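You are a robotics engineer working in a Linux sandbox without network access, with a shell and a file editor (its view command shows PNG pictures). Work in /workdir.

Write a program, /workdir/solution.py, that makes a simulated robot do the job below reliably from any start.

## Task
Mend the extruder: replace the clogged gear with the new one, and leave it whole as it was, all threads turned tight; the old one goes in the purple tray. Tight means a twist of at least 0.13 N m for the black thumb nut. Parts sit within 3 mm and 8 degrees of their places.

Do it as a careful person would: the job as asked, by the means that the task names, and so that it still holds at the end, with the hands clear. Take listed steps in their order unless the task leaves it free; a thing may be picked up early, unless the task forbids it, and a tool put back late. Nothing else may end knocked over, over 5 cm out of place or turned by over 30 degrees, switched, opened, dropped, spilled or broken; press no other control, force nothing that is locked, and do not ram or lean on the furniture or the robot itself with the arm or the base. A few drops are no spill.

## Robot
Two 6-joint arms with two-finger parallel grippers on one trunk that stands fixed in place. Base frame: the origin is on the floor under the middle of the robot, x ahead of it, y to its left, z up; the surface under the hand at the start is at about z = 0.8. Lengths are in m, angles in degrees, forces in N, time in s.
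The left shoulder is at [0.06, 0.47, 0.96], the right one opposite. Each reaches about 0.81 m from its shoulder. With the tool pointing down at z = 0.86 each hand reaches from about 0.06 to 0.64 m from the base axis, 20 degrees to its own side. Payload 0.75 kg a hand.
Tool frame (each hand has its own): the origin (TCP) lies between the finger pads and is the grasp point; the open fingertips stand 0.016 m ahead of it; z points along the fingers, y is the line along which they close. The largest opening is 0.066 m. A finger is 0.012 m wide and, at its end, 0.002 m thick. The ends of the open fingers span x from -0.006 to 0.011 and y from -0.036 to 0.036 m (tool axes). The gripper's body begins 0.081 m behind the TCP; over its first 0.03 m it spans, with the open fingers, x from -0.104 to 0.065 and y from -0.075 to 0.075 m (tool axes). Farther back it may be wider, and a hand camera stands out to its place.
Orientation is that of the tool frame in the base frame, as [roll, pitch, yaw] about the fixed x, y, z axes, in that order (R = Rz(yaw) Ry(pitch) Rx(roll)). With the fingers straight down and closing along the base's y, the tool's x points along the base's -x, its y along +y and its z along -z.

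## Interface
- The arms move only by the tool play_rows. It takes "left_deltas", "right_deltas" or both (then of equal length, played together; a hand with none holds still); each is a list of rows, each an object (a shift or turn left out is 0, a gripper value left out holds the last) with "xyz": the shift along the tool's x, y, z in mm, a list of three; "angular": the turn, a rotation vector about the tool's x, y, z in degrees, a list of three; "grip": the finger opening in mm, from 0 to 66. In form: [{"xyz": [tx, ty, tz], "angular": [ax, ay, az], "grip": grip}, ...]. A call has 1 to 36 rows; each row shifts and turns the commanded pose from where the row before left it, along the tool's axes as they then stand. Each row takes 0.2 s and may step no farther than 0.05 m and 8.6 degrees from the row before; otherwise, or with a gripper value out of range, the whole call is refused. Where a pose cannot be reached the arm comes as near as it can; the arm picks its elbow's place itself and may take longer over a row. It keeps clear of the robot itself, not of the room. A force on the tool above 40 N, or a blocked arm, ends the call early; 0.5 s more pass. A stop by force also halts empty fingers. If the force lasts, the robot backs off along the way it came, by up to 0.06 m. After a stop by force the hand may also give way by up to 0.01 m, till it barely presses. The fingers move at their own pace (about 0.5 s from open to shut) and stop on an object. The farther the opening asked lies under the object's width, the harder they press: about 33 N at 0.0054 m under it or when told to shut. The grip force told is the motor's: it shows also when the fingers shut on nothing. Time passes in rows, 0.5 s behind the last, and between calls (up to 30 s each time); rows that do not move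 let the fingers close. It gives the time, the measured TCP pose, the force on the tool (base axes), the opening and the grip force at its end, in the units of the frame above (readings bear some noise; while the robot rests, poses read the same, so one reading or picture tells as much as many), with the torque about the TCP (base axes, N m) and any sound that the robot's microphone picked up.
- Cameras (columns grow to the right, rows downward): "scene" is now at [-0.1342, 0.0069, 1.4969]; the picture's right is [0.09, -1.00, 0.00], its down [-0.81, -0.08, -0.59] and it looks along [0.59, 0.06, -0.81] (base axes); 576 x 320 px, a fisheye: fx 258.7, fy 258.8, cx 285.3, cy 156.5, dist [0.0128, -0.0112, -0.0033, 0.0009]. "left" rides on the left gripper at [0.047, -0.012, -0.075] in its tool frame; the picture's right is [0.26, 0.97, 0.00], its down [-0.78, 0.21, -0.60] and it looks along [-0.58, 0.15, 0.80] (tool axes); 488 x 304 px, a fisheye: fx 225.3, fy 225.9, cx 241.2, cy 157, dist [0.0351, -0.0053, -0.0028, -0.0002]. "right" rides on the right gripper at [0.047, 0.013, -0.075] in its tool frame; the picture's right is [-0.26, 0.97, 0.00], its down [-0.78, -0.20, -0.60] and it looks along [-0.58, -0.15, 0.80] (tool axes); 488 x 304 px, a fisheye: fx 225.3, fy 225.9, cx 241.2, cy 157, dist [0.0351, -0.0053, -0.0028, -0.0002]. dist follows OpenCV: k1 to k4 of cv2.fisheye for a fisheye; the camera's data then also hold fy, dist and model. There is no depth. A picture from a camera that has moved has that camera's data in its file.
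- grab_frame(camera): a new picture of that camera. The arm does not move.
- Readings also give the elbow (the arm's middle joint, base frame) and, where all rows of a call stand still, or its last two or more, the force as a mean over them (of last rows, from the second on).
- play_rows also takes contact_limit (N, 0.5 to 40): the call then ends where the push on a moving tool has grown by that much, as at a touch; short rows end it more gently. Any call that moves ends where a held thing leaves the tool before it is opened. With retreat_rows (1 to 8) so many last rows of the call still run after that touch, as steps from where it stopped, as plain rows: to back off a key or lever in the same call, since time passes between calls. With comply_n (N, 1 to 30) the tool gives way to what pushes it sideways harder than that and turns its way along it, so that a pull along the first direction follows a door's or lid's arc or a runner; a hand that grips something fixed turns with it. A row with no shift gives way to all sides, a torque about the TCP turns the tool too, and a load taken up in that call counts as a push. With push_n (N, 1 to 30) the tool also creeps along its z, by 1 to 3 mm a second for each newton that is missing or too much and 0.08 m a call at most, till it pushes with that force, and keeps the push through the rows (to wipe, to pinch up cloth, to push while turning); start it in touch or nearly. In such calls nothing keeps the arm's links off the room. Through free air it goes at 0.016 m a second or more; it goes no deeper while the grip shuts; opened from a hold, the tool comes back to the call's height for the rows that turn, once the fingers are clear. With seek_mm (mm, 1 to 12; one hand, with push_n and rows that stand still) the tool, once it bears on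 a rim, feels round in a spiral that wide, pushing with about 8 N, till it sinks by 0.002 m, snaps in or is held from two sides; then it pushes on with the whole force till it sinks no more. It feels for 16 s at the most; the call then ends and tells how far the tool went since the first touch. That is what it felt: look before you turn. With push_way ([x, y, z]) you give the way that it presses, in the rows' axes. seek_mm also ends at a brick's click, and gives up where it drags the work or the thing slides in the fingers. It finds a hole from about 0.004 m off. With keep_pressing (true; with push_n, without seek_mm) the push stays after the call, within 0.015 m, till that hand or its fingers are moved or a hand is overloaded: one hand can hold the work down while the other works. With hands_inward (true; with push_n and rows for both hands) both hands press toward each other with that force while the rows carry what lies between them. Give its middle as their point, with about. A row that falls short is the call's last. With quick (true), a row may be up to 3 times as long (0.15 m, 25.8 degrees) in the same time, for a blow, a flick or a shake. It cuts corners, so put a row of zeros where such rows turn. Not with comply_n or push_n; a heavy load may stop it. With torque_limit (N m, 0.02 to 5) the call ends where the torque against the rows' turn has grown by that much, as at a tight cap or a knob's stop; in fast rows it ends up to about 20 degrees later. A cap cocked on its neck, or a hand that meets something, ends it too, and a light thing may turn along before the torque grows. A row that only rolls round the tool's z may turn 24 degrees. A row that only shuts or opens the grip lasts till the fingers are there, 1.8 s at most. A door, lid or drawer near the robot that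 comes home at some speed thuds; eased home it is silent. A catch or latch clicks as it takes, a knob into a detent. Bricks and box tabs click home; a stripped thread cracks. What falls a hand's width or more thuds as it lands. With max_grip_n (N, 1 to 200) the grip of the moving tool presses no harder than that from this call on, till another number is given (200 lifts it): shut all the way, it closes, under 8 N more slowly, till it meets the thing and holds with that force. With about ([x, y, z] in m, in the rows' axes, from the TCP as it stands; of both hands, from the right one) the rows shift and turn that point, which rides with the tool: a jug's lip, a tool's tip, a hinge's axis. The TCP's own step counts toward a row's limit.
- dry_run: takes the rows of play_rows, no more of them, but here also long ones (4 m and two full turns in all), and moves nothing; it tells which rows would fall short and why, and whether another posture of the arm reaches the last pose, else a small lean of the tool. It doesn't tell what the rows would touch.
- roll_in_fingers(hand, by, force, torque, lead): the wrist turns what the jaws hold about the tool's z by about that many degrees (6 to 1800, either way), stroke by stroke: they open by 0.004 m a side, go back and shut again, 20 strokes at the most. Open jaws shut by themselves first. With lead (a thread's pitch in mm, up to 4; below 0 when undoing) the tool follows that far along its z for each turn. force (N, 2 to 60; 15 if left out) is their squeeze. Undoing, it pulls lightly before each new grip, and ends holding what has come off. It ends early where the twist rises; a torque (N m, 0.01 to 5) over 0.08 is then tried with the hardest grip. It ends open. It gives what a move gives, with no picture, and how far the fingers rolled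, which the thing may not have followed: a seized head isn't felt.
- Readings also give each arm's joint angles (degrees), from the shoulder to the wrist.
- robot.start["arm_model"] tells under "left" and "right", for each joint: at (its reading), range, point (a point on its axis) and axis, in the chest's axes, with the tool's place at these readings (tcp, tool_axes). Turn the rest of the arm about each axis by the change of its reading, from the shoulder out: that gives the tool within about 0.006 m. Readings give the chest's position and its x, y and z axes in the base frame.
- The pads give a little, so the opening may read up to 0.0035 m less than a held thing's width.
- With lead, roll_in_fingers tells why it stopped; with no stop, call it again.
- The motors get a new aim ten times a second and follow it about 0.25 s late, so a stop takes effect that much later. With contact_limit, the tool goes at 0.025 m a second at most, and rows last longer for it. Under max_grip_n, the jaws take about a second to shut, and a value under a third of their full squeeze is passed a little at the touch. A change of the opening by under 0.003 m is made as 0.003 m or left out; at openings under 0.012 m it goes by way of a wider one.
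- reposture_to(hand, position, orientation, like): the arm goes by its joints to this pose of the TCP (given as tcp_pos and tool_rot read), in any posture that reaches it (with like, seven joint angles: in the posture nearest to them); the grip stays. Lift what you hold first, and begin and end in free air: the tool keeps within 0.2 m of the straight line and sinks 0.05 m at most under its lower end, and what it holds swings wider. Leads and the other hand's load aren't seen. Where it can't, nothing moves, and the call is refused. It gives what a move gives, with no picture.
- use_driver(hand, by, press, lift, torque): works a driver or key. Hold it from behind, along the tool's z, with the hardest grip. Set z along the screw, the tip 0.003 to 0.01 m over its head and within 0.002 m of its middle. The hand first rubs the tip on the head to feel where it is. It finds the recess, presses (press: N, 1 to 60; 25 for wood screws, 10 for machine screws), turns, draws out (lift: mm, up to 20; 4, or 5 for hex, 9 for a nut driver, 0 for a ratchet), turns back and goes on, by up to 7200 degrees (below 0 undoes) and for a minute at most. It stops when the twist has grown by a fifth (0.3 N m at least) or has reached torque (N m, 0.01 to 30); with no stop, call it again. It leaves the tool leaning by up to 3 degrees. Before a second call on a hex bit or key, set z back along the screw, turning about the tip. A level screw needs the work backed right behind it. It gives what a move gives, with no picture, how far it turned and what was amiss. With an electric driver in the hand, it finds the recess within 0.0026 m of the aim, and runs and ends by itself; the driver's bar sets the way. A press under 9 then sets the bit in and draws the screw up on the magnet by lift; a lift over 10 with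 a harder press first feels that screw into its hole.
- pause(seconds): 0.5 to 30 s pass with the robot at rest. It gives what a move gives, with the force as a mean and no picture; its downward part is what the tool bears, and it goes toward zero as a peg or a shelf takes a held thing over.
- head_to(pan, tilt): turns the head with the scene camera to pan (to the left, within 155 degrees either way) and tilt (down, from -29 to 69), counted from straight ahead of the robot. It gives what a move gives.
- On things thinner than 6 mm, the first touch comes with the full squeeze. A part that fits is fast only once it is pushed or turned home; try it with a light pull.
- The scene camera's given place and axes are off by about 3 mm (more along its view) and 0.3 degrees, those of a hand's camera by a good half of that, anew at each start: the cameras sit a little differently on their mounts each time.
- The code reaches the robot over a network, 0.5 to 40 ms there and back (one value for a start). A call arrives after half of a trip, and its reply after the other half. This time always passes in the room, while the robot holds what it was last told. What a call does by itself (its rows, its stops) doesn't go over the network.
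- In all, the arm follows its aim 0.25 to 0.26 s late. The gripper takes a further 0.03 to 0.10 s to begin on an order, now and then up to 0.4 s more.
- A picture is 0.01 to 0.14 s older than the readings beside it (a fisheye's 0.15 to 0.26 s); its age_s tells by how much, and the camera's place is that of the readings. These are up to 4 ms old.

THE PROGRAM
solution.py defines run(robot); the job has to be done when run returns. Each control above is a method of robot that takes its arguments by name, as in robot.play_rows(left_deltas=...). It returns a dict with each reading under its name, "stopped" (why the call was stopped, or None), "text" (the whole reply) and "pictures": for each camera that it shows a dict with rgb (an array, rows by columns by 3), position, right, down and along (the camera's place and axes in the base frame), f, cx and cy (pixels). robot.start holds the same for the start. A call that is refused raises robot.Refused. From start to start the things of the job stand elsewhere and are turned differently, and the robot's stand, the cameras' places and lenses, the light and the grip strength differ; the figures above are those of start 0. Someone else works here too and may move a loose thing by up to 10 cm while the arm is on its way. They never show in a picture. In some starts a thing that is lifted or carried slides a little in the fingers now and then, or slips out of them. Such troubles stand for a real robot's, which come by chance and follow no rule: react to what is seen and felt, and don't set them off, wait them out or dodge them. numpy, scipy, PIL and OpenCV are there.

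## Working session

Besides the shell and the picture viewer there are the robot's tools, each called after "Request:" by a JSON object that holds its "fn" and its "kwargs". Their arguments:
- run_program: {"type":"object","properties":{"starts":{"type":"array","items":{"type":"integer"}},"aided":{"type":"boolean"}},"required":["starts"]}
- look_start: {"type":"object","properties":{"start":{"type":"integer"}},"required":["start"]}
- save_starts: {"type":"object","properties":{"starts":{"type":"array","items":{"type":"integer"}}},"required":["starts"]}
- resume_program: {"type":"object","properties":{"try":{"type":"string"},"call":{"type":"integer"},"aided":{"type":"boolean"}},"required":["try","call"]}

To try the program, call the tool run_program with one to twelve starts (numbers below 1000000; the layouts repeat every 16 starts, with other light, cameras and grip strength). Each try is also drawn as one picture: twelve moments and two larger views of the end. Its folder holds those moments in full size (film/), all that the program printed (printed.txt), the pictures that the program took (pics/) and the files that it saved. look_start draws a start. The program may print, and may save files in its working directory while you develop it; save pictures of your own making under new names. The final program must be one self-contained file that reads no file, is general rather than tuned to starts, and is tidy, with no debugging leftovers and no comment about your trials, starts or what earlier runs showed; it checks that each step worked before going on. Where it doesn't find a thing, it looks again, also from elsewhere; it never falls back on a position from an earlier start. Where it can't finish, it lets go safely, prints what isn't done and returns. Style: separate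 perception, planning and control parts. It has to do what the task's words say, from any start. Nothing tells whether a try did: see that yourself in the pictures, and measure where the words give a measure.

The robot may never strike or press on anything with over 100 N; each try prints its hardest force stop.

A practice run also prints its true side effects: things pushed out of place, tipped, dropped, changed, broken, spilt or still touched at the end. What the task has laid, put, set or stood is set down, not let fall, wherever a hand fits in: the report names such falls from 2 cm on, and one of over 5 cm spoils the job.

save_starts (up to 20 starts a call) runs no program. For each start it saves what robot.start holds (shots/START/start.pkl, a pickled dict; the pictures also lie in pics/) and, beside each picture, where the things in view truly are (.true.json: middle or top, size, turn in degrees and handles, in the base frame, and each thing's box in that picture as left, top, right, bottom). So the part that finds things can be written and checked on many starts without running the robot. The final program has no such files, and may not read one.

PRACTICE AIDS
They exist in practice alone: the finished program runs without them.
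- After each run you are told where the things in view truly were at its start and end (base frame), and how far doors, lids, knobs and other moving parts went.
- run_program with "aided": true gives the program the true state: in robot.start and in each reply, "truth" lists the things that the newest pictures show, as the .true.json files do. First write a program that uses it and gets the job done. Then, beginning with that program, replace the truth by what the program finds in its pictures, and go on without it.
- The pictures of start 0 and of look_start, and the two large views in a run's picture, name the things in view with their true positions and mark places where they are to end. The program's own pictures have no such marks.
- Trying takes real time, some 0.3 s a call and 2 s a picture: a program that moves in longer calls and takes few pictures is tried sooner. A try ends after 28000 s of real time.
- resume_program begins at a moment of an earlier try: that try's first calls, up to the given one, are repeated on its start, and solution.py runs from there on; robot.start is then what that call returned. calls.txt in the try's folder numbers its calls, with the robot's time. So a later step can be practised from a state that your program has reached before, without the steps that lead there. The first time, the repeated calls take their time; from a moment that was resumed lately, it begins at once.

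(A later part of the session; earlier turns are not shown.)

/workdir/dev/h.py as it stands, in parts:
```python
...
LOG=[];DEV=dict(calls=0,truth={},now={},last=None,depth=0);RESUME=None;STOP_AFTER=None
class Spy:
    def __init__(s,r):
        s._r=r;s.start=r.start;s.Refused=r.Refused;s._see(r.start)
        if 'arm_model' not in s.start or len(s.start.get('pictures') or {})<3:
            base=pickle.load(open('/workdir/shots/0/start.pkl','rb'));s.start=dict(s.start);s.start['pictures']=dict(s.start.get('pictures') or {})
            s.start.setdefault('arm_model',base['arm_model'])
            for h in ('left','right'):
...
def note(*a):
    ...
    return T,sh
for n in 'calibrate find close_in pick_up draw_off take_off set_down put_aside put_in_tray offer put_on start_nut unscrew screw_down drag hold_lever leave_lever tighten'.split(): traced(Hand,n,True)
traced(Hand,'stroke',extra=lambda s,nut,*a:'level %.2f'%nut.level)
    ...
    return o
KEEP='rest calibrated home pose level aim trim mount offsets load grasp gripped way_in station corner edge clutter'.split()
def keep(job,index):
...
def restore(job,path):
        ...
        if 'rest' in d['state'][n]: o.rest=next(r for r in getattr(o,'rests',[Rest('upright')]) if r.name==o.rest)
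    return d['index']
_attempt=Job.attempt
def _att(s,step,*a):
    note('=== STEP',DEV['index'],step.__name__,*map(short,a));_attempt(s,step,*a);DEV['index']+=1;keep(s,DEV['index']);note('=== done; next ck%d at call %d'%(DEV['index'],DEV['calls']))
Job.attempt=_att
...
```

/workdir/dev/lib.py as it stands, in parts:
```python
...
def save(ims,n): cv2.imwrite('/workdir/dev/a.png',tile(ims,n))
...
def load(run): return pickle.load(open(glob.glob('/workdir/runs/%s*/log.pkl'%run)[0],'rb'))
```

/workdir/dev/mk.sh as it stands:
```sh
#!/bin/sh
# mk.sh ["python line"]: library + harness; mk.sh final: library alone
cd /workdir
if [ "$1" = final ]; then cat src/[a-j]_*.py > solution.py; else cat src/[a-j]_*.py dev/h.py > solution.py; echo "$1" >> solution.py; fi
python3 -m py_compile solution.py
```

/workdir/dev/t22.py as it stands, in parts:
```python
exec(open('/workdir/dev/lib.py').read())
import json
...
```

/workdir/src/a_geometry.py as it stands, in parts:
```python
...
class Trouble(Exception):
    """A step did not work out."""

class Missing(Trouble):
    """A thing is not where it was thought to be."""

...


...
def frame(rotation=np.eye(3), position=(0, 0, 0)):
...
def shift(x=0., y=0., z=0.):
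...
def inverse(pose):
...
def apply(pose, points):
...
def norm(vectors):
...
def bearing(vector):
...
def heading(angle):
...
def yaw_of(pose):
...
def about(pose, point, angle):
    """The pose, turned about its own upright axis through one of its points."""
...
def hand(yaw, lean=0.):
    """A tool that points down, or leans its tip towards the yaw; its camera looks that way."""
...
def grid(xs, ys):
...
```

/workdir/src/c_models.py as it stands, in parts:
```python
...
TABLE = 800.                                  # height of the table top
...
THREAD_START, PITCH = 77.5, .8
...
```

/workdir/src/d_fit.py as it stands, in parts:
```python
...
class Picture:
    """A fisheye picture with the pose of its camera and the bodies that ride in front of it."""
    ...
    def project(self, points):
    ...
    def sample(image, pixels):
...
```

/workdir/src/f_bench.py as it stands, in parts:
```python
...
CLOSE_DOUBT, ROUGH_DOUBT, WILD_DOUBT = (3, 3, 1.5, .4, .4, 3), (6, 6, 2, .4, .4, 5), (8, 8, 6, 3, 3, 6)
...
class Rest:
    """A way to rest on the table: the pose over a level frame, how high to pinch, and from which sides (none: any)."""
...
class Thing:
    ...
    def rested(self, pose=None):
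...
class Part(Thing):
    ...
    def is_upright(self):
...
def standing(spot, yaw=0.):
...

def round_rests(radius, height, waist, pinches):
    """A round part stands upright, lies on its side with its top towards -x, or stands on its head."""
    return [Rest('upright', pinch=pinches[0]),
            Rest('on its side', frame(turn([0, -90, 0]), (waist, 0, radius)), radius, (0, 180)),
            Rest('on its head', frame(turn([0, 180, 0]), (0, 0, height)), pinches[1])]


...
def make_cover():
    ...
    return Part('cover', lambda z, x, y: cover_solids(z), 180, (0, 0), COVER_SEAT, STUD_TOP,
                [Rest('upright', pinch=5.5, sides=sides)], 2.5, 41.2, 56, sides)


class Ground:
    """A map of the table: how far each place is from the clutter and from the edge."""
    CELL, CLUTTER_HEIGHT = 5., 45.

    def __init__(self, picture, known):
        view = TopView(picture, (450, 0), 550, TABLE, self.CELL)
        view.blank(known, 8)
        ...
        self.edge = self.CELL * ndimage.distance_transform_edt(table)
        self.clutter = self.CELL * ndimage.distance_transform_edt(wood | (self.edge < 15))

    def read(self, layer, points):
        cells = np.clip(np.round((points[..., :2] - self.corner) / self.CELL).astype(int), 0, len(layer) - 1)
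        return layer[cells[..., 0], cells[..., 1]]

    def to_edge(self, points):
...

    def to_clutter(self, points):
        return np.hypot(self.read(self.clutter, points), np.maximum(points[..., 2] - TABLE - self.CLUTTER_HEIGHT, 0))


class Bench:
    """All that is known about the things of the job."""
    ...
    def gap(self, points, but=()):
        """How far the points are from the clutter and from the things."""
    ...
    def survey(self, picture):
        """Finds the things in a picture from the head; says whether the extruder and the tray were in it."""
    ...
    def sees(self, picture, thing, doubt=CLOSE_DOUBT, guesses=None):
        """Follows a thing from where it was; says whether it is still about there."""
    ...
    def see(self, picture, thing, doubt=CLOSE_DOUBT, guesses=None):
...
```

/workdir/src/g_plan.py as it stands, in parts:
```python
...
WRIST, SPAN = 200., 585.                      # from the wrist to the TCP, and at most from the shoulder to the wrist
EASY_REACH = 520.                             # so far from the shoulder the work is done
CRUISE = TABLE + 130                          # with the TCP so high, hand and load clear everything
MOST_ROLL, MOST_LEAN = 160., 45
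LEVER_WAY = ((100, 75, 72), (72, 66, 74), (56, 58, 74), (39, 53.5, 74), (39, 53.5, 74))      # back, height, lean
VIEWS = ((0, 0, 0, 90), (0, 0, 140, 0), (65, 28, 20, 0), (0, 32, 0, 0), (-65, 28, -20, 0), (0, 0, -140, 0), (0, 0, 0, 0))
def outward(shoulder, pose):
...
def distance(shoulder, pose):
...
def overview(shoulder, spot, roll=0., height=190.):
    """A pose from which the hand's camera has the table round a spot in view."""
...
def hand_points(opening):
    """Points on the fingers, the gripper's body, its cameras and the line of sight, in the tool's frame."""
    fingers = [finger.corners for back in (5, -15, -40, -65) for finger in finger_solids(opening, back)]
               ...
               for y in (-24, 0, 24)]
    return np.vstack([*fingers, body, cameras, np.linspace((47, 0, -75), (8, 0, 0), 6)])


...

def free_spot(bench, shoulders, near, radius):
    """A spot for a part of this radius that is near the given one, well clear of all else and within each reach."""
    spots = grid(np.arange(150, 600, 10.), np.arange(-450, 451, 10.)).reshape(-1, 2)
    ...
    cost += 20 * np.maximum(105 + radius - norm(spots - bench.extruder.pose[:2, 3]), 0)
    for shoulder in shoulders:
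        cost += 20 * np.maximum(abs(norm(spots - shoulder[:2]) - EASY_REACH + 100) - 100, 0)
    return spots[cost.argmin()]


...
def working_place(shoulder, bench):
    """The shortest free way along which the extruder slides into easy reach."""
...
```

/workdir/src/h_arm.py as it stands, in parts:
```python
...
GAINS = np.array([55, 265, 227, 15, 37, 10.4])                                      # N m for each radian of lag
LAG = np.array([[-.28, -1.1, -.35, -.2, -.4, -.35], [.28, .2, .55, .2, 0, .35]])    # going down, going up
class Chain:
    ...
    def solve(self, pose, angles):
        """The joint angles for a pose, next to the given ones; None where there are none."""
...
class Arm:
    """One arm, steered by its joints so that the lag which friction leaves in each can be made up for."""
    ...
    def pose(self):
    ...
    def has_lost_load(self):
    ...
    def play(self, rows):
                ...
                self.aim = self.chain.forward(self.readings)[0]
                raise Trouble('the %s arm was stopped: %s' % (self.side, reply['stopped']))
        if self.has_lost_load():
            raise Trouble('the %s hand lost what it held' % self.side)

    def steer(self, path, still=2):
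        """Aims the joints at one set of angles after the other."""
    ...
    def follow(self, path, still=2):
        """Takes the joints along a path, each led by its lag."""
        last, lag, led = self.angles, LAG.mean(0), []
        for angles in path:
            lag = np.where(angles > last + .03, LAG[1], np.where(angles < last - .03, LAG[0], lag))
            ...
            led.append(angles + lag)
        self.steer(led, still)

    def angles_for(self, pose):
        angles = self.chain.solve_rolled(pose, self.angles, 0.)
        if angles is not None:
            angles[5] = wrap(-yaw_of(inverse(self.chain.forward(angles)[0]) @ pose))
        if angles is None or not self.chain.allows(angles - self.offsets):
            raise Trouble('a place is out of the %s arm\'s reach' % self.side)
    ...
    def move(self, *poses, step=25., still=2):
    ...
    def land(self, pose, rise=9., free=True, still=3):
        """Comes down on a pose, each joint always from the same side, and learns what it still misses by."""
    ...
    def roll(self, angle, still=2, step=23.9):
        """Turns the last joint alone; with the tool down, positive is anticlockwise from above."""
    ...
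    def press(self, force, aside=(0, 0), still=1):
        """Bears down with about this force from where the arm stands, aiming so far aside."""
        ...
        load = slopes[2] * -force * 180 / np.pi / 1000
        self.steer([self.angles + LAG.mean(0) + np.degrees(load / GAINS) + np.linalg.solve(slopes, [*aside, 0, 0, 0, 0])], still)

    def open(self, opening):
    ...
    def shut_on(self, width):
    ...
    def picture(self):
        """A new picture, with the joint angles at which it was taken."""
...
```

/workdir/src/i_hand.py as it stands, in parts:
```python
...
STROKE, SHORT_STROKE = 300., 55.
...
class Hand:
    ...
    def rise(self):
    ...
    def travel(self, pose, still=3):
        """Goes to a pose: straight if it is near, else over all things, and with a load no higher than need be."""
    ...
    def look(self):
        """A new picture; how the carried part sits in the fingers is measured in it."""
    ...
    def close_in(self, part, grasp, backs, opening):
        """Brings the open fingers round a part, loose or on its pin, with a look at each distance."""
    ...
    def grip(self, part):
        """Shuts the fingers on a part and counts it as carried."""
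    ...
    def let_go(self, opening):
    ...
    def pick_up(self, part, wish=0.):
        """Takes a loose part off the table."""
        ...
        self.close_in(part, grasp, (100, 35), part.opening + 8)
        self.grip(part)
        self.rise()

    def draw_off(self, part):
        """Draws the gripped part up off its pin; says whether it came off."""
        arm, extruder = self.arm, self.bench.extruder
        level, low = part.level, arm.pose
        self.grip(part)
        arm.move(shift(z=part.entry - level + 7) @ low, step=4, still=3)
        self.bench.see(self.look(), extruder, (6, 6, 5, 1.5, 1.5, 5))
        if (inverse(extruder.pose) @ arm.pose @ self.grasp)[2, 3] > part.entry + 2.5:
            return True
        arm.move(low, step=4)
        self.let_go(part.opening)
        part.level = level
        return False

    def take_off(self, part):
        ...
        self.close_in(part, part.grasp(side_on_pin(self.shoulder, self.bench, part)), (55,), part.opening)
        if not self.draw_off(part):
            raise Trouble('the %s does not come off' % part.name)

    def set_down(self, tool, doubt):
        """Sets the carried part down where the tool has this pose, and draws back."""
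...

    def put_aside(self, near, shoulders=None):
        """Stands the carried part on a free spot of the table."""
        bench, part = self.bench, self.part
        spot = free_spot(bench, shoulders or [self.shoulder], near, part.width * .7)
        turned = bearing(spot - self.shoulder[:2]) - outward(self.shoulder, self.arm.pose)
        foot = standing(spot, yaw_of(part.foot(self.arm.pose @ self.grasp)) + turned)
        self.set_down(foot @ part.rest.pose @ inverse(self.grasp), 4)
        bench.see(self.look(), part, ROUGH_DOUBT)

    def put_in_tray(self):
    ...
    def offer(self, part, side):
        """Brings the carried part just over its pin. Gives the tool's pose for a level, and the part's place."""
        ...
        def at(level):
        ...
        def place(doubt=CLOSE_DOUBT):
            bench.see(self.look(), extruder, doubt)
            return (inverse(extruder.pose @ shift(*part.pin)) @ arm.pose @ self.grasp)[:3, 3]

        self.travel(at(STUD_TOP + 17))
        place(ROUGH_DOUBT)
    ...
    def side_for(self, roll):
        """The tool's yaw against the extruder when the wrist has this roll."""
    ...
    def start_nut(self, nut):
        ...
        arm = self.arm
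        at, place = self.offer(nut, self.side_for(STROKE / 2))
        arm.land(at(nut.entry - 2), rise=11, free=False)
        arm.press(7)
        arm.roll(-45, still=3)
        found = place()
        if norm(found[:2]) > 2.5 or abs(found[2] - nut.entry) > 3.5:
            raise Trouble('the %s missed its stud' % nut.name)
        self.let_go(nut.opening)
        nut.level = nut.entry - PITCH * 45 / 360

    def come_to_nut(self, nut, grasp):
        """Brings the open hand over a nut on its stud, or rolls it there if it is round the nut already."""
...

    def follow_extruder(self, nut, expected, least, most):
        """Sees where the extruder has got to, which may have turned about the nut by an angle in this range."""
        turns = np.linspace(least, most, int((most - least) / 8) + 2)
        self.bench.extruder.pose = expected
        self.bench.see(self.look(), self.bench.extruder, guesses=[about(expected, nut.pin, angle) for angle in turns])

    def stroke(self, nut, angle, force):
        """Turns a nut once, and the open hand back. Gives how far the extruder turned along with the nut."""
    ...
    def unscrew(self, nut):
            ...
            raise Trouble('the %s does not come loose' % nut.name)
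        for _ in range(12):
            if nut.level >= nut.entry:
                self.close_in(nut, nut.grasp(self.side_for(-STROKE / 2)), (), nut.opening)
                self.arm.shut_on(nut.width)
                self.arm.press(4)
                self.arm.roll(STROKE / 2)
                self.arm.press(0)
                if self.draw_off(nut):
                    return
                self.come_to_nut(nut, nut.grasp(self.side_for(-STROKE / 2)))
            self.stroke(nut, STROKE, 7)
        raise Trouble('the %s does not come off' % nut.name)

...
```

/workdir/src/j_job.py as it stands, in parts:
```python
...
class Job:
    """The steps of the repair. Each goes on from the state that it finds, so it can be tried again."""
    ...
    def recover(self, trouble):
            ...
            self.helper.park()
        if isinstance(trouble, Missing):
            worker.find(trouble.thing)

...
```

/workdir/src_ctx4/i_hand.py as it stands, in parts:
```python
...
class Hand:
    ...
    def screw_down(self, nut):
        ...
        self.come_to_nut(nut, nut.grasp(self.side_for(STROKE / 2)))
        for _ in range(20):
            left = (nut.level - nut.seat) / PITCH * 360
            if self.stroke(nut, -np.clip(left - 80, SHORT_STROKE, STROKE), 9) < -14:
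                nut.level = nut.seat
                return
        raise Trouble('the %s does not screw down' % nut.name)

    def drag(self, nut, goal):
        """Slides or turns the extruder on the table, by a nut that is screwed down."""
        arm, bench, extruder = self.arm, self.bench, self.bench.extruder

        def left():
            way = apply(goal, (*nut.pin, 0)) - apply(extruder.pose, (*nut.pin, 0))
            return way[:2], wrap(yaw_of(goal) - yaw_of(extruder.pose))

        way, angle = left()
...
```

```bash
cd /workdir; rm -rf src_ctx6; cp -r src src_ctx6; python3 - <<'E'
import re
def sub(f,a,b,n=1):
    s=open('src/'+f).read();assert s.count(a)>=1,(f,a);assert n!=1 or s.count(a)==1,(f,a,s.count(a));open('src/'+f,'w').write(s.replace(a,b))
sub('a_geometry.py','''class Missing(Trouble):''','''class Blocked(Trouble):
    """An arm has run into something."""

    def __init__(self, side, reason, spot):
        super().__init__('the %s arm was stopped: %s' % (side, reason))
        self.spot = spot


class Missing(Trouble):''')
sub('f_bench.py','''    """A map of the table: how far each place is from the clutter and from the edge."""
    CELL, CLUTTER_HEIGHT = 5., 45.
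''','''    """A map of the table: how far each place is from the edge, from the clutter and from bulky things, which may be tall."""
    CELL, CLUTTER_HEIGHT, BULK = 5., 45., 70.
''')
sub('f_bench.py','''        self.clutter = self.CELL * ndimage.distance_transform_edt(wood | (self.edge < 15))
''','''        self.clutter = self.CELL * ndimage.distance_transform_edt(wood | (self.edge < 15))
        cores = self.CELL * ndimage.distance_transform_edt(~top & np.maximum.accumulate(table)) > self.BULK
        self.bulk = np.maximum(self.CELL * ndimage.distance_transform_edt(~cores) - self.BULK, 0)
        self.shunned = []                     # spots at which an arm ran into something
''')
sub('f_bench.py','''        return np.hypot(self.read(self.clutter, points), np.maximum(points[..., 2] - TABLE - self.CLUTTER_HEIGHT, 0))
''','''        above = np.maximum(points[..., 2] - TABLE - self.CLUTTER_HEIGHT, 0)
        return np.minimum(np.hypot(self.read(self.clutter, points), above), self.to_bulk(points))

    def to_bulk(self, points):
        return self.read(self.bulk, points)
''')
sub('f_bench.py','''                [Rest('upright', pinch=5.5, sides=sides)], 2.5, 41.2, 56, sides)''','''                round_rests(21, 8, 4, (5.5, 5.5), sides), 2.5, 41.2, 56, sides)''')
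sub('f_bench.py','''def round_rests(radius, height, waist, pinches):''','''def round_rests(radius, height, waist, pinches, sides=()):''')
sub('f_bench.py','''    return [Rest('upright', pinch=pinches[0]),''','''    return [Rest('upright', pinch=pinches[0], sides=sides),''')
sub('f_bench.py','''(0, 0, height)), pinches[1])]''','''(0, 0, height)), pinches[1], sides)]''')
sub('g_plan.py','''def free_spot(bench, shoulders, near, radius):
    """A spot for a part of this radius that is near the given one, well clear of all else and within each reach."""''','''def free_spot(shoulder, bench, near, radius):
    """A spot for a part of this radius that is near the given one, well clear of all else and within easy reach."""''')
sub('g_plan.py','''    for shoulder in shoulders:
        cost += 20 * np.maximum(abs(norm(spots - shoulder[:2]) - EASY_REACH + 100) - 100, 0)
    return spots[cost.argmin()]
''','''    cost += 20 * np.maximum(170 - bench.ground.to_bulk(points), 0)
    cost += sum(1000 * (norm(spots - spot) < 100) for spot in bench.ground.shunned)
    reach = norm(spots - shoulder[:2])
    cost += 20 * np.maximum(reach - EASY_REACH, 0) + 4 * np.maximum(EASY_REACH - 200 - reach, 0)
    return spots[cost.argmin()]


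def turning_place(shoulder, bench):
    """A level frame on the table that leaves the hand room to lean both ways along its x axis."""
    points = np.vstack([apply(hand(0, lean) @ shift(z=-back), hand_points(50))
                        for lean in (TIPPING_LEAN, TIPPING_LEAN - 90) for back in (18, 60)])
    feet = [standing(shoulder[:2] + reach * heading(angle), angle + 25)
            for reach in range(360, 441, 20) for angle in range(-75, 6, 5)]

    def room(foot):
        spot = apply(foot, (0, 0, 5))
        return min(bench.gap(apply(foot, points)).min(), bench.gap(spot) - 30, bench.ground.to_edge(spot) - 50, 60)

    return max(feet, key=room)
''')
sub('g_plan.py','''MOST_ROLL, MOST_LEAN = 160., 45
''','''MOST_ROLL, MOST_LEAN, TIPPING_LEAN = 160., 45, 48
''')
sub('h_arm.py','''                raise Trouble('the %s arm was stopped: %s' % (self.side, reply['stopped']))
        if self.has_lost_load():
            raise Trouble('the %s hand lost what it held' % self.side)
''','''                if not self.has_lost_load():
                    raise Blocked(self.side, reply['stopped'], self.pose[:2, 3])
            if self.has_lost_load():
                raise Trouble('the %s hand lost what it held' % self.side)
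''')
sub('h_arm.py','''        """Takes the joints along a path, each led by its lag."""
        last, lag, led = self.angles, LAG.mean(0), []
''','''        """Takes the joints along a path, each led by its lag; if the arm is stopped, it goes a little way back."""
        last, lag, led = self.angles, LAG.mean(0), []
        passed = np.array([last, *path])
''')
sub('h_arm.py','''        self.steer(led, still)

    def angles_for''','''        try:
            self.steer(led, still)
        except Blocked:
            self.steer(passed[norm(passed - self.angles).argmin()::-1][:3] + LAG.mean(0))
            raise

    def angles_for''')
sub('h_arm.py','''        self.steer([self.angles + LAG.mean(0) + np.degrees(load / GAINS) + np.linalg.solve(slopes, [*aside, 0, 0, 0, 0])], still)
''','''        beside = np.linalg.solve(slopes, [*self.trim + (*aside, 0), 0, 0, 0])
        self.steer([self.angles + LAG.mean(0) + np.degrees(load / GAINS) + beside], still)
''')
sub('i_hand.py','''    def draw_off(self, part):
        """Draws the gripped part up off its pin; says whether it came off."""
        arm, extruder = self.arm, self.bench.extruder
        level, low = part.level, arm.pose
        self.grip(part)
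        arm.move(shift(z=part.entry - level + 7) @ low, step=4, still=3)
        self.bench.see(self.look(), extruder, (6, 6, 5, 1.5, 1.5, 5))
        if (inverse(extruder.pose) @ arm.pose @ self.grasp)[2, 3] > part.entry + 2.5:
            return True
        arm.move(low, step=4)
        self.let_go(part.opening)
        part.level = level
        return False
''','''    def place_over_pin(self):
        """Where the carried part is, counted from the foot of its pin."""
        return (inverse(self.bench.extruder.pose @ shift(*self.part.pin)) @ self.arm.pose @ self.grasp)[:3, 3]

    def draw_off(self, level):
        """Draws the gripped part up from this level on its pin. Says whether it came off; if not, it is let go."""
        arm, part, low = self.arm, self.part, self.arm.pose
        arm.move(shift(z=part.entry - level + 13) @ low, step=4, still=3)
        if self.bench.sees(self.look(), self.bench.extruder, (6, 6, 5, 1.5, 1.5, 5)):
            if self.place_over_pin()[2] > part.entry + 5:
                return True
        arm.move(low, step=4)
        self.let_go(part.opening)
        part.level = level
        return False
''')
sub('i_hand.py','''        if not self.draw_off(part):
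            raise Trouble('the %s does not come off' % part.name)
''','''        self.grip(part)
        if not self.draw_off(part.seat):
            raise Trouble('the %s does not come off' % part.name)
''')
sub('i_hand.py','''    def put_aside(self, near, shoulders=None):
        """Stands the carried part on a free spot of the table."""
        bench, part = self.bench, self.part
        spot = free_spot(bench, shoulders or [self.shoulder], near, part.width * .7)
        turned = bearing(spot - self.shoulder[:2]) - outward(self.shoulder, self.arm.pose)
        foot = standing(spot, yaw_of(part.foot(self.arm.pose @ self.grasp)) + turned)
        self.set_down(foot @ part.rest.pose @ inverse(self.grasp), 4)
        bench.see(self.look(), part, ROUGH_DOUBT)
''','''    def put_at(self, spot, yaw=None):
        """Sets the carried part on the table, turned to this yaw or else with the wrist rolled as it is."""
        part = self.part
        if yaw is None:
            turned = bearing(spot - self.shoulder[:2]) - outward(self.shoulder, self.arm.pose)
            yaw = yaw_of(part.foot(self.arm.pose @ self.grasp)) + turned
        self.set_down(standing(spot, yaw) @ part.rest.pose @ inverse(self.grasp), 4)
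        self.bench.see(self.look(), part, ROUGH_DOUBT)

    def put_aside(self, near):
        self.put_at(free_spot(self.shoulder, self.bench, near, self.part.width * .7))

    def stand_up(self, part):
        """Takes the carried part to a roomy place and tips it upright there, a quarter turn at a time."""
        arm, place = self.arm, turning_place(self.shoulder, self.bench)
        self.put_at(place[:2, 3], yaw_of(place) if part.rest.sides else None)
        if not part.rest.sides:
            part.pose = standing(part.pose[:2, 3], yaw_of(place)) @ part.rest.pose
        while not part.is_upright():
            grasp = part.grasp(0, TIPPING_LEAN)
            arm.move(part.pose @ inverse(grasp) @ shift(z=-40), still=0)
            self.close_in(part, grasp, (40,), part.opening + 8)
            self.grip(part)
            arm.move(shift(z=22) @ arm.pose, step=10, still=0)
            part.rest = part.rests[part.rests.index(part.rest) - 1]
            self.put_at(place[:2, 3], yaw_of(place))
''')
sub('i_hand.py','''            return (inverse(extruder.pose @ shift(*part.pin)) @ arm.pose @ self.grasp)[:3, 3]

        self.travel(at(STUD''','''            return self.place_over_pin()

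        self.travel(at(STUD''')
sub('i_hand.py','''        at, place = self.offer(nut, self.side_for(STROKE / 2))
        arm.land(at(nut.entry - 2), rise=11, free=False)
        arm.press(7)
        arm.roll(-45, still=3)
        found = place()
        if norm(found[:2]) > 2.5 or abs(found[2] - nut.entry) > 3.5:
            raise Trouble('the %s missed its stud' % nut.name)
        self.let_go(nut.opening)
        nut.level = nut.entry - PITCH * 45 / 360
''','''        at, _ = self.offer(nut, self.side_for(STROKE / 2))
        arm.land(at(nut.entry - 2), rise=11, free=False)
        arm.press(7)
        arm.roll(-SHORT_STROKE, still=3)
        if self.finds_extruder(nut, self.bench.extruder.rested(), -SHORT_STROKE, 8):
            if norm(self.place_over_pin()[:2]) < 2.5 and abs(self.place_over_pin()[2] - nut.entry) < 4.5:
                self.let_go(nut.opening)
                nut.level = nut.entry - PITCH * SHORT_STROKE / 360
                return
        if self.draw_off(nut.entry):
            raise Trouble('the %s missed its stud' % nut.name)
''')
sub('i_hand.py','''    def follow_extruder(self, nut, expected, least, most):
        """Sees where the extruder has got to, which may have turned about the nut by an angle in this range."""
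        turns = np.linspace(least, most, int((most - least) / 8) + 2)
        self.bench.extruder.pose = expected
        self.bench.see(self.look(), self.bench.extruder, guesses=[about(expected, nut.pin, angle) for angle in turns])
''','''    def finds_extruder(self, nut, expected, least, most):
        """Looks where the extruder has got to, which may have turned about the nut by an angle in this range."""
        turns = np.linspace(least, most, int((most - least) / 8) + 2)
        self.bench.extruder.pose = expected
        return self.bench.sees(self.look(), self.bench.extruder, guesses=[about(expected, nut.pin, angle) for angle in turns])

    def follow_extruder(self, nut, expected, least, most):
        if not self.finds_extruder(nut, expected, least, most):
            raise Missing(self.bench.extruder)
''')
sub('i_hand.py','''        for _ in range(12):
            if nut.level >= nut.entry:
                self.close_in(nut, nut.grasp(self.side_for(-STROKE / 2)), (), nut.opening)
                self.arm.shut_on(nut.width)
                self.arm.press(4)
                self.arm.roll(STROKE / 2)
                self.arm.press(0)
                if self.draw_off(nut):
                    return
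                self.come_to_nut(nut, nut.grasp(self.side_for(-STROKE / 2)))
            self.stroke(nut, STROKE, 7)
        raise''','''        for _ in range(20):
            if nut.level < nut.entry:
                self.stroke(nut, STROKE, 7)
                continue
            self.close_in(nut, nut.grasp(self.side_for(-STROKE / 2)), (), nut.opening)
            self.arm.shut_on(nut.width)
            self.arm.press(4)
            self.arm.roll(STROKE / 2)
            self.arm.press(0, still=3)
            self.follow_extruder(nut, self.bench.extruder.rested(), -8, STROKE / 2)
            self.grip(nut)
            if self.draw_off(nut.entry):
                return
            self.come_to_nut(nut, nut.grasp(self.side_for(-STROKE / 2)))
        raise''')
sub('j_job.py','''        if isinstance(trouble, Missing):
''','''        if isinstance(trouble, Blocked) and self.bench.ground:
            self.bench.ground.shunned.append(trouble.spot)
        if isinstance(trouble, Missing):
''')
s=open('dev/h.py').read()
s=s.replace("station corner edge clutter'","station corner edge clutter bulk shunned'").replace("put_aside put_in_tray","put_at stand_up put_in_tray")
s=s.replace("    return d['index']\n","    g=job.bench.ground\n    if not hasattr(g,'bulk'): g.bulk=g.edge*0+np.maximum(600-g.corner[0]-5*np.arange(len(g.edge)),0)[:,None]+500*(np.arange(len(g.edge))*5+g.corner[1]<300);g.shunned=[]\n    return d['index']\n")
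open('dev/h.py','w').write(s)
E
cat > dev/t40.py <<'E'
exec(open('/workdir/dev/lib.py').read())
ims=[]
st=pickle.load(open('/workdir/shots/0/start.pkl','rb'))
class R: start=st
arm=Arm(R,'left');sh=arm.shoulder
for r in (32,33,34,36,37,38,40,42,44,45,46,47):
    f=glob.glob('/workdir/runs/033_start%d/scene*.pkl'%r)[0]
    data,truth=pickle.load(open(f,'rb'));p=Picture(data);b=Bench();b.survey(p)
    g=b.ground
    xs,ys=np.meshgrid(np.arange(900,100,-2.5),np.arange(700,-450,-2.5),indexing='ij')
    pts=np.stack([xs,ys,0*xs+TABLE],-1)
    im=Picture.sample(p.rgb,p.project(pts))[:,:,::-1].copy()
    im=(255*(im/255)**.7)
    c=g.read(g.bulk,pts)
    im[(c>0)&(c<=5)]=(0,0,255)
    im=im.astype(np.uint8);P=lambda q:(int((700-q[1])/2.5),int((900-q[0])/2.5))
    if distance(sh,b.extruder.pose)>525: b.extruder.pose=shift(*working_place(sh,b))@b.extruder.pose
    cv2.circle(im,P(b.extruder.pose[:2,3]),12,(255,0,255),1)
    for part in (*b.nuts,b.cover):
        s=free_spot(sh,b,b.extruder.pose[:2,3],part.width*.7);part.level=None;part.pose=standing(s);cv2.circle(im,P(s),int(part.width/5),(0,255,0),-1)
    t0=time.time();T=turning_place(sh,b);dt=time.time()-t0
    cv2.line(im,P(apply(T,(-150,0,0))),P(apply(T,(160,0,0))),(255,255,0),2)
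    out=[]
    for part in (b.new_gear,b.cover):
      part.rest=part.rests[1]
      for lean,back in ((48,0),(48,40),(-42,0),(-42,40)):
        tl=T@part.rest.pose@inverse(part.grasp(0,lean))@shift(z=-back)
        try: out.append(str(arm.angles_for(tl).round().astype(int)))
        except Trouble as e: out.append('no')
    print(r,'%.0f %.1fs'%(distance(sh,T),dt),*out[:4],out[4:].count('no'))
    cv2.putText(im,str(r),(5,20),0,.7,(0,255,255),2);ims.append(im)
print(arm.chain.limits)
save(ims,3)
E
python3 dev/t40.py
```

```text
32 360 0.5s [  12   14  147 -122   36  158] [  17    5  151 -109   35  149] [-12  43  82  12  95  15] [-13  45  73  12 103  15] 0
33 360 0.5s [  37   14  147 -122   36  158] [  42    5  151 -109   35  149] [13 43 82 12 95 15] [ 12  45  73  12 103  15] 0
34 360 0.5s [  27   14  147 -122   36  158] [  32    5  151 -109   35  149] [ 3 43 82 12 95 15] [  2  45  73  12 103  15] 0
36 360 0.5s [  47   14  147 -122   36  158] [  52    5  151 -109   35  149] [23 43 82 12 95 15] [ 22  45  73  12 103  15] 0
37 360 0.6s [  32   14  147 -122   36  158] [  37    5  151 -109   35  149] [ 8 43 82 12 95 15] [  7  45  73  12 103  15] 0
38 380 0.5s [  26   16  143 -120   34  155] [  30    7  147 -109   34  147] [ 3 47 75 12 99 16] [  2  49  65  12 107  17] 0
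40 360 0.5s [  22   14  147 -122   36  158] [  27    5  151 -109   35  149] [-2 43 82 12 95 15] [ -3  45  73  12 103  15] 0
42 360 0.7s [  27   14  147 -122   36  158] [  32    5  151 -109   35  149] [ 3 43 82 12 95 15] [  2  45  73  12 103  15] 0
44 360 0.5s [  27   14  147 -122   36  158] [  32    5  151 -109   35  149] [ 3 43 82 12 95 15] [  2  45  73  12 103  15] 0
45 360 0.5s [  12   14  147 -122   36  158] [  17    5  151 -109   35  149] [-12  43  82  12  95  15] [-13  45  73  12 103  15] 0
46 360 0.5s [  32   14  147 -122   36  158] [  37    5  151 -109   35  149] [ 8 43 82 12 95 15] [  7  45  73  12 103  15] 0
47 360 0.7s [  12   14  147 -122   36  158] [  17    5  151 -109   35  149] [-12  43  82  12  95  15] [-13  45  73  12 103  15] 0
[[-175. -104.    2. -175. -105. -175.]
 [ 175.   70.  178.  175.  126.  175.]]
```

View /workdir/dev/a.png

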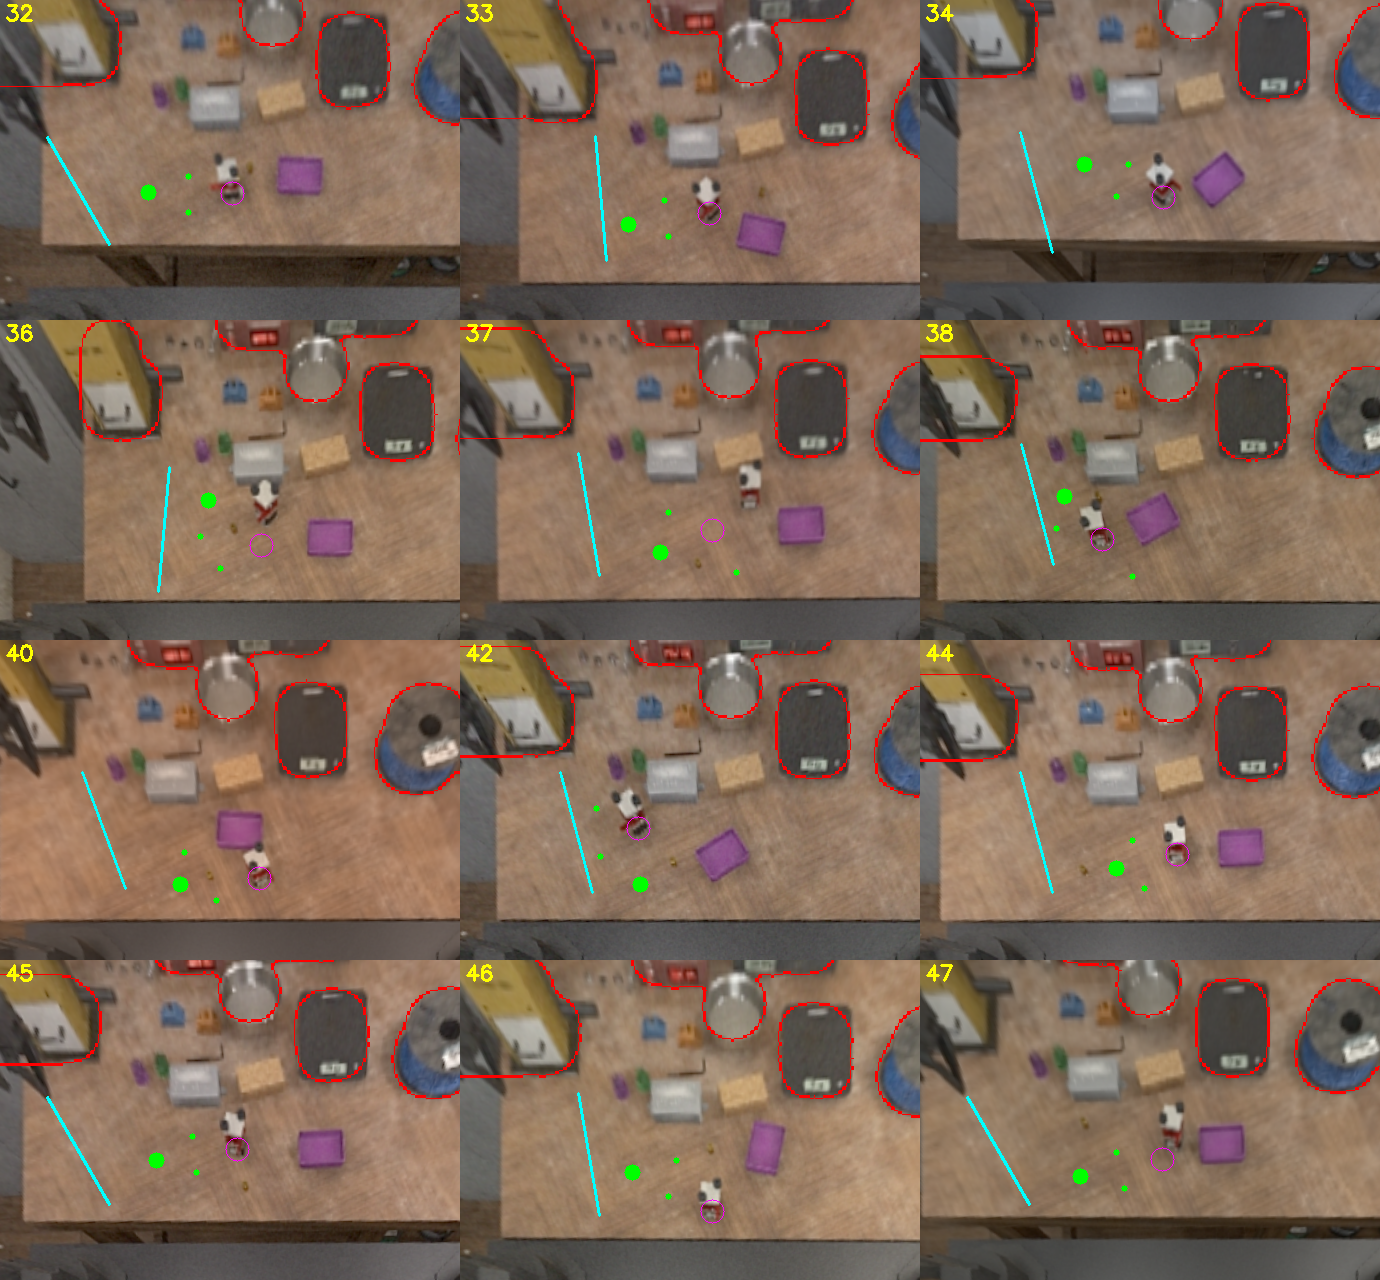

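```bash
cd /workdir; cat > dev/sub.py <<'E'
def sub(f,a,b):
    s=open('/workdir/src/'+f).read();assert s.count(a)==1,(f,a,s.count(a));open('/workdir/src/'+f,'w').write(s.replace(a,b))
E
python3 - <<'E'
exec(open('dev/sub.py').read())
sub('f_bench.py','(450, 0), 550, TABLE','(450, 0), 700, TABLE')
sub('g_plan.py','''    feet = [standing(shoulder[:2] + reach * heading(angle), angle + 25)
            for reach in range(360, 441, 20) for angle in range(-75, 6, 5)]
''','''    feet = [standing(shoulder[:2] + reach * heading(angle), angle + side)
            for side in (-90, 90, -115, 115) for reach in (400, 370, 430, 340, 460) for angle in range(-70, 1, 7)]
''')
sub('g_plan.py','''for back in (18, 60)])''','''for back in (18, 55)])''')
sub('g_plan.py','''bench.ground.to_edge(spot) - 50, 60)''','''bench.ground.to_edge(spot) - 50, 45)''')
E
sed -i "s/print(r,'%.0f %.1fs'%(distance(sh,T),dt)/print(r,'%.0f %.0f %.1fs'%(distance(sh,T),wrap(yaw_of(T)-outward(sh,T)),dt)/; s/cv2.line(im/cv2.arrowedLine(im/" dev/t40.py; python3 dev/t40.py
```

```text
32 340 -115 1.3s [ -19   36  101   32   83 -150] [ -22   35   95   30   89 -148] [ 25  19 130 -61  50 -41] [ 30  14 129 -54  56 -46] 0
33 400 -90 1.2s [ -14   35  101   46   73 -138] [ -18   34   98   43   78 -136] [ 27  33 102 -43  68 -45] [ 30  31  99 -40  74 -47] 0
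34 340 -90 1.2s [ -25   29  115   46   69 -145] [ -29   26  111   42   75 -143] [ 23  26 116 -43  65 -38] [ 27  23 113 -39  71 -41] 0
36 340 -115 1.3s [   2   36  101   32   83 -150] [  -1   35   95   30   89 -148] [ 46  19 130 -61  50 -41] [ 51  14 129 -54  56 -46] 0
37 370 -90 1.5s [ -16   32  108   46   71 -141] [ -20   30  105   43   77 -139] [ 28  30 109 -43  66 -42] [ 32  27 106 -40  72 -44] 0
38 340 -115 1.3s [ -19   36  101   32   83 -150] [ -22   35   95   30   89 -148] [ 25  19 130 -61  50 -41] [ 30  14 129 -54  56 -46] 0
40 340 90 1.3s [ 25  29 115 -46  69 145] [ 29  26 111 -42  75 142] [-23  26 116  43  65  38] [-27  23 113  39  71  41] 0
42 430 -90 1.4s [ -20   39   93   46   75 -134] [ -23   38   90   44   80 -132] [ 18  37  94 -42  71 -49] [ 22  35  91 -40  76 -51] 0
44 370 -90 1.3s [ -16   32  108   46   71 -141] [ -20   30  105   43   77 -139] [ 28  30 109 -43  66 -42] [ 32  27 106 -40  72 -44] 0
45 370 115 1.4s [ 18  39  93 -33  86 147] [ 21  39  86 -31  92 145] [-23  23 124  60  51  46] [-27  18 124  54  56  49] 0
46 400 -90 1.4s [ -21   35  101   46   73 -138] [ -25   34   98   43   78 -136] [ 20  33 102 -43  68 -45] [ 23  31  99 -40  74 -47] 0
47 340 115 1.3s [ 19  36 101 -32  83 150] [ 22  35  95 -30  89 148] [-25  19 130  61  50  41] [-30  14 129  54  56  46] 0
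[[-175. -104.    2. -175. -105. -175.]
 [ 175.   70.  178.  175.  126.  175.]]
```

View /workdir/dev/a.png

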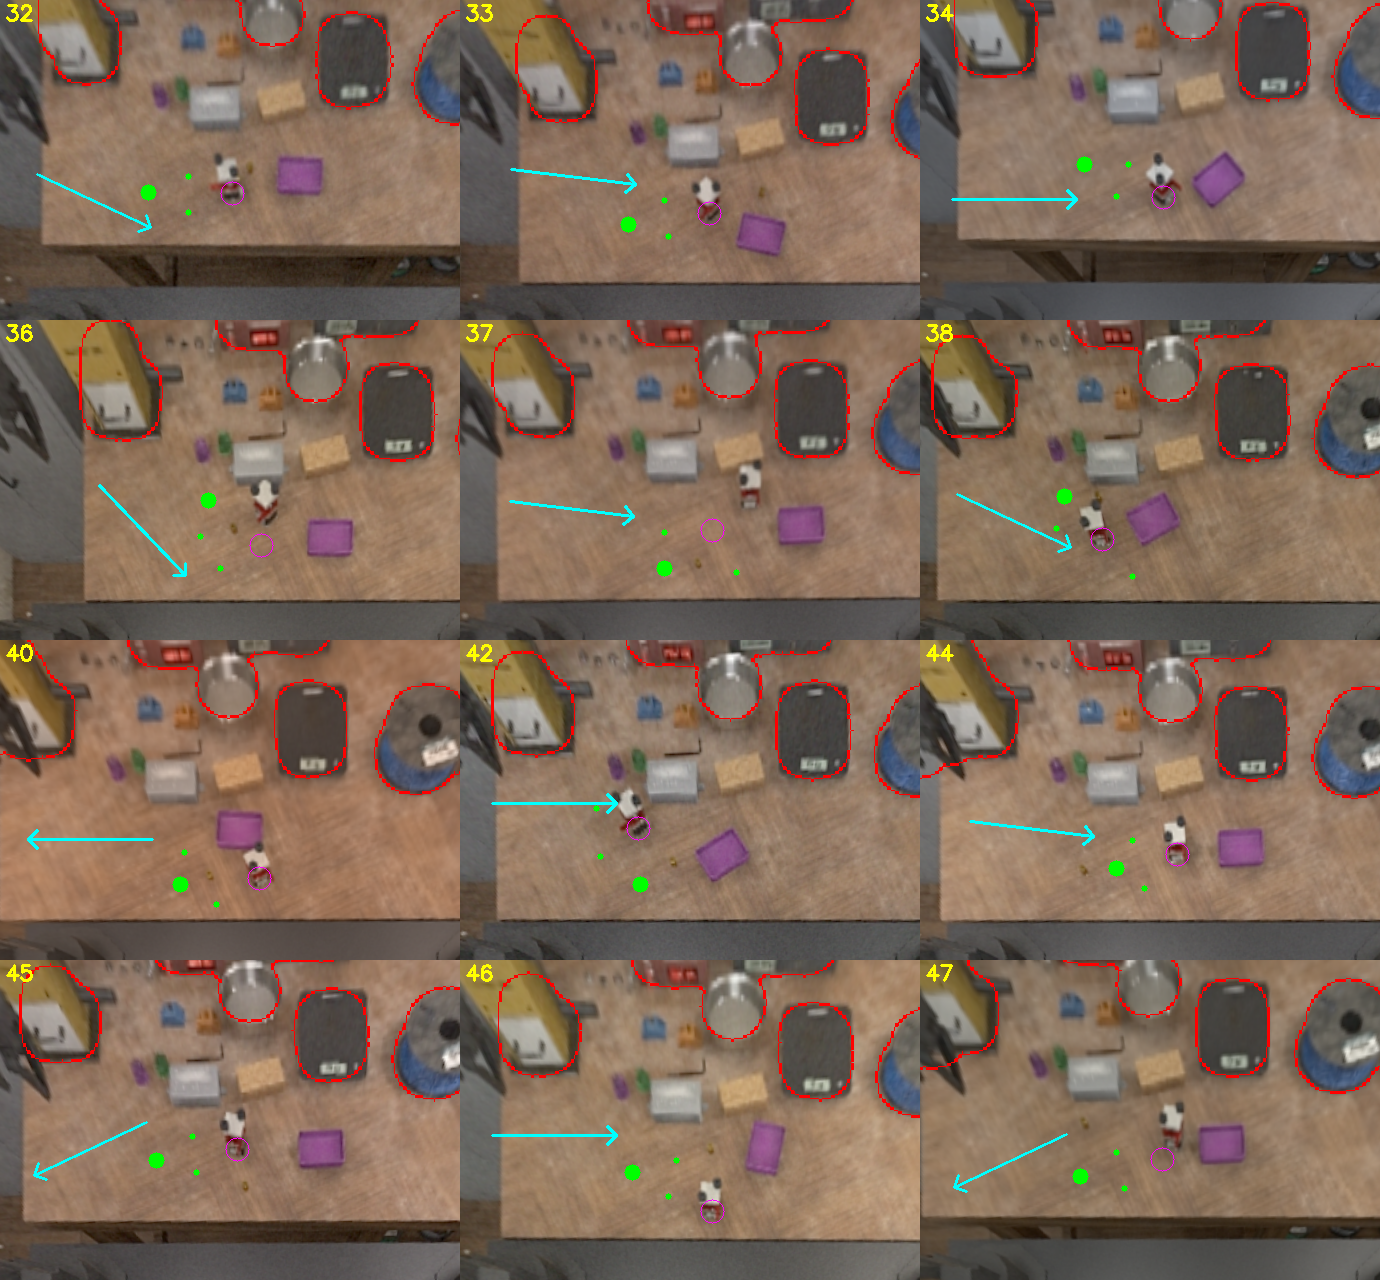

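```bash
cd /workdir; python3 - <<'E'
exec(open('dev/sub.py').read())
sub('f_bench.py','(450, 0), 700, TABLE','(450, 0), 760, TABLE')
sub('f_bench.py','~top & np.maximum.accumulate(table))','~top & np.maximum.accumulate(table.any(1))[:, None])')
sub('g_plan.py','for side in (-90, 90, -115, 115) for','for side in (-90, 90, -115, 115, -68, 68, -135, 135) for')
sub('g_plan.py','''    return np.vstack([*fingers, body, cameras, np.linspace''','''    wrist = grid((-35, 35), (-35, 35)).reshape(-1, 2)
    return np.vstack([*fingers, body, cameras, np.c_[wrist, np.full(4, -WRIST)], np.linspace''')
sub('g_plan.py','''"""Points on the fingers, the gripper's body, its cameras and the line of sight, in the tool's frame."""''','''"""Points on the fingers, the gripper's body, its cameras, the wrist and the line of sight, in the tool's frame."""''')
E
python3 - <<'E'
s=open('/workdir/dev/t40.py').read()
s=s.replace("    out=[]\n","    out=[];pp=np.vstack([apply(hand(0, lean) @ shift(z=-back), hand_points(50)) for lean in (48,-42) for back in (18,55)]);print('room %.0f'%b.gap(apply(T,pp)).min(),end=' ')\n").replace("(32,33,34,36,37,38,40,42,44,45,46,47)","(32,33,34,36,37,38,40,42,44,45,46,47)")
open('/workdir/dev/t40.py','w').write(s)
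E
python3 dev/t40.py
cat > dev/e30.py <<'E'
def shots(w,part):
    spot=part.pose[:2,3];out=outward(w.shoulder,part.pose);mid=shift(*spot,TABLE+8)
    for pose in [overview(w.shoulder,spot,0)]+[mid@hand(out+side,lean)@shift(0,0,-back) for side,lean,back in ((0,0,50),(110,0,50),(-110,0,50),(-100,25,45),(100,25,45))]:
        w.travel(pose);p=w.arm.picture();LOG[-1]['tag']='%s %s'%(part.name,part.rest.name);LOG[-1]['part']=part.pose;w.bench.sees(p,part,ROUGH_DOUBT)
def back_tip(w,part,place):
    arm=w.arm;grasp=part.grasp(0,TIPPING_LEAN-90)
    if not part.rest.sides: part.pose=standing(part.pose[:2,3],yaw_of(place))@part.rest.pose
    w.travel(place@hand(0)@shift(z=-70))
    arm.move(part.pose@inverse(grasp)@shift(z=-40),still=0);w.close_in(part,grasp,(40,),part.opening+8);w.grip(part)
    arm.move(shift(z=22)@arm.pose,step=10,still=0);part.rest=part.rests[part.rests.index(part.rest)+1];w.put_at(place[:2,3],yaw_of(place))
def xp(job,part):
    w=job.worker;b=job.bench
    w.pick_up(part,-90);place=turning_place(w.shoulder,b);w.put_at(place[:2,3],yaw_of(place) if part.rest.sides else None)
    shots(w,part);back_tip(w,part,place);shots(w,part);back_tip(w,part,place);shots(w,part)
    w.pick_up(part);w.stand_up(part);w.pick_up(part);w.put_aside(b.extruder.pose[:2,3])
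def once(s,step,*a):
    note('=== STEP',step.__name__,*map(short,a))
    try: step(*a)
    except Trouble as t:
        print('FAILED',t);s.worker.part=None;s.worker.let_go(50);s.worker.rise();s.worker.arm.picture()
        if isinstance(t,Missing): shots(s.worker,t.thing)
Job.attempt=once
Job.steps=lambda s:[None]*5+[('x',lambda p:xp(s,p),p) for p in (s.bench.new_gear,s.bench.nuts[0],s.bench.cover)]
RESUME='033_start40/ck5.pkl'
E
grep "next ck" runs/033_start40/trace.txt; sh dev/mk.sh "$(cat dev/e30.py)"
```

```text
room 25 32 460 115 2.9s [ 29  54  63 -35  97 137] [ 31  56  53 -35 105 134] [ -4  33 103  55  54  59] [ -8  28 104  52  58  61] 0
room 21 33 370 135 5.0s [ 34  45  82 -23  96 155] [ 36  46  73 -23 104 153] [  0  17 135  80  38  44] [ -5  10 136  70  42  51] 0
room 50 34 370 -135 2.9s [   1   45   82   23   96 -155] [  -1   46   73   23  104 -153] [ 35  17 135 -80  38 -44] [ 40  10 136 -70  42 -51] 0
room 36 36 340 -135 2.6s [  14   40   91   23   92 -157] [  12   41   83   22   99 -156] [ 51  14 141 -82  39 -39] [ 57   7 142 -71  43 -47] 0
room 49 37 370 68 2.6s [ 39  25 122 -62  57 140] [ 44  21 121 -56  62 137] [-3 36 97 32 79 35] [-6 35 91 30 85 37] 0
room 15 38 340 -135 2.9s [ -14   40   91   23   92 -157] [ -16   41   83   22   99 -156] [ 23  14 141 -82  39 -39] [ 29   7 142 -71  43 -47] 0
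room 49 40 340 90 5.4s [ 25  29 115 -46  69 145] [ 29  26 111 -42  75 142] [-23  26 116  43  65  38] [-27  23 113  39  71  41] 0
room 21 42 340 -135 3.3s [  -7   40   91   23   92 -157] [  -9   41   83   22   99 -156] [ 30  14 141 -82  39 -39] [ 36   7 142 -71  43 -47] 0
room 30 44 370 90 2.9s [ 30  32 108 -46  71 141] [ 34  30 105 -43  77 139] [-14  30 109  43  66  42] [-18  27 106  40  72  44] 0
room 31 45 340 -135 2.8s [  -7   40   91   23   92 -157] [  -9   41   83   22   99 -156] [ 30  14 141 -82  39 -39] [ 36   7 142 -71  43 -47] 0
room 28 46 340 -135 3.1s [   0   40   91   23   92 -157] [  -2   41   83   22   99 -156] [ 37  14 141 -82  39 -39] [ 43   7 142 -71  43 -47] 0
room 50 47 340 115 3.0s [ 19  36 101 -32  83 150] [ 22  35  95 -30  89 148] [-25  19 130  61  50  41] [-30  14 129  54  56  46] 0
[[-175. -104.    2. -175. -105. -175.]
 [ 175.   70.  178.  175.  126.  175.]]
[29 43]  === done; next ck1 at call 29
[29 43]  === done; next ck2 at call 29
[128 171]  === done; next ck3 at call 128
[223 296]  === done; next ck4 at call 223
[243 321]  === done; next ck5 at call 243
[264 346]  === done; next ck6 at call 264
[293 377]  === done; next ck7 at call 293
[319 405]  === done; next ck8 at call 319
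[429 538]  === done; next ck9 at call 429
[541 678]  === done; next ck10 at call 541
[643 837]  === done; next ck11 at call 643
[666 861]  === done; next ck12 at call 666
```

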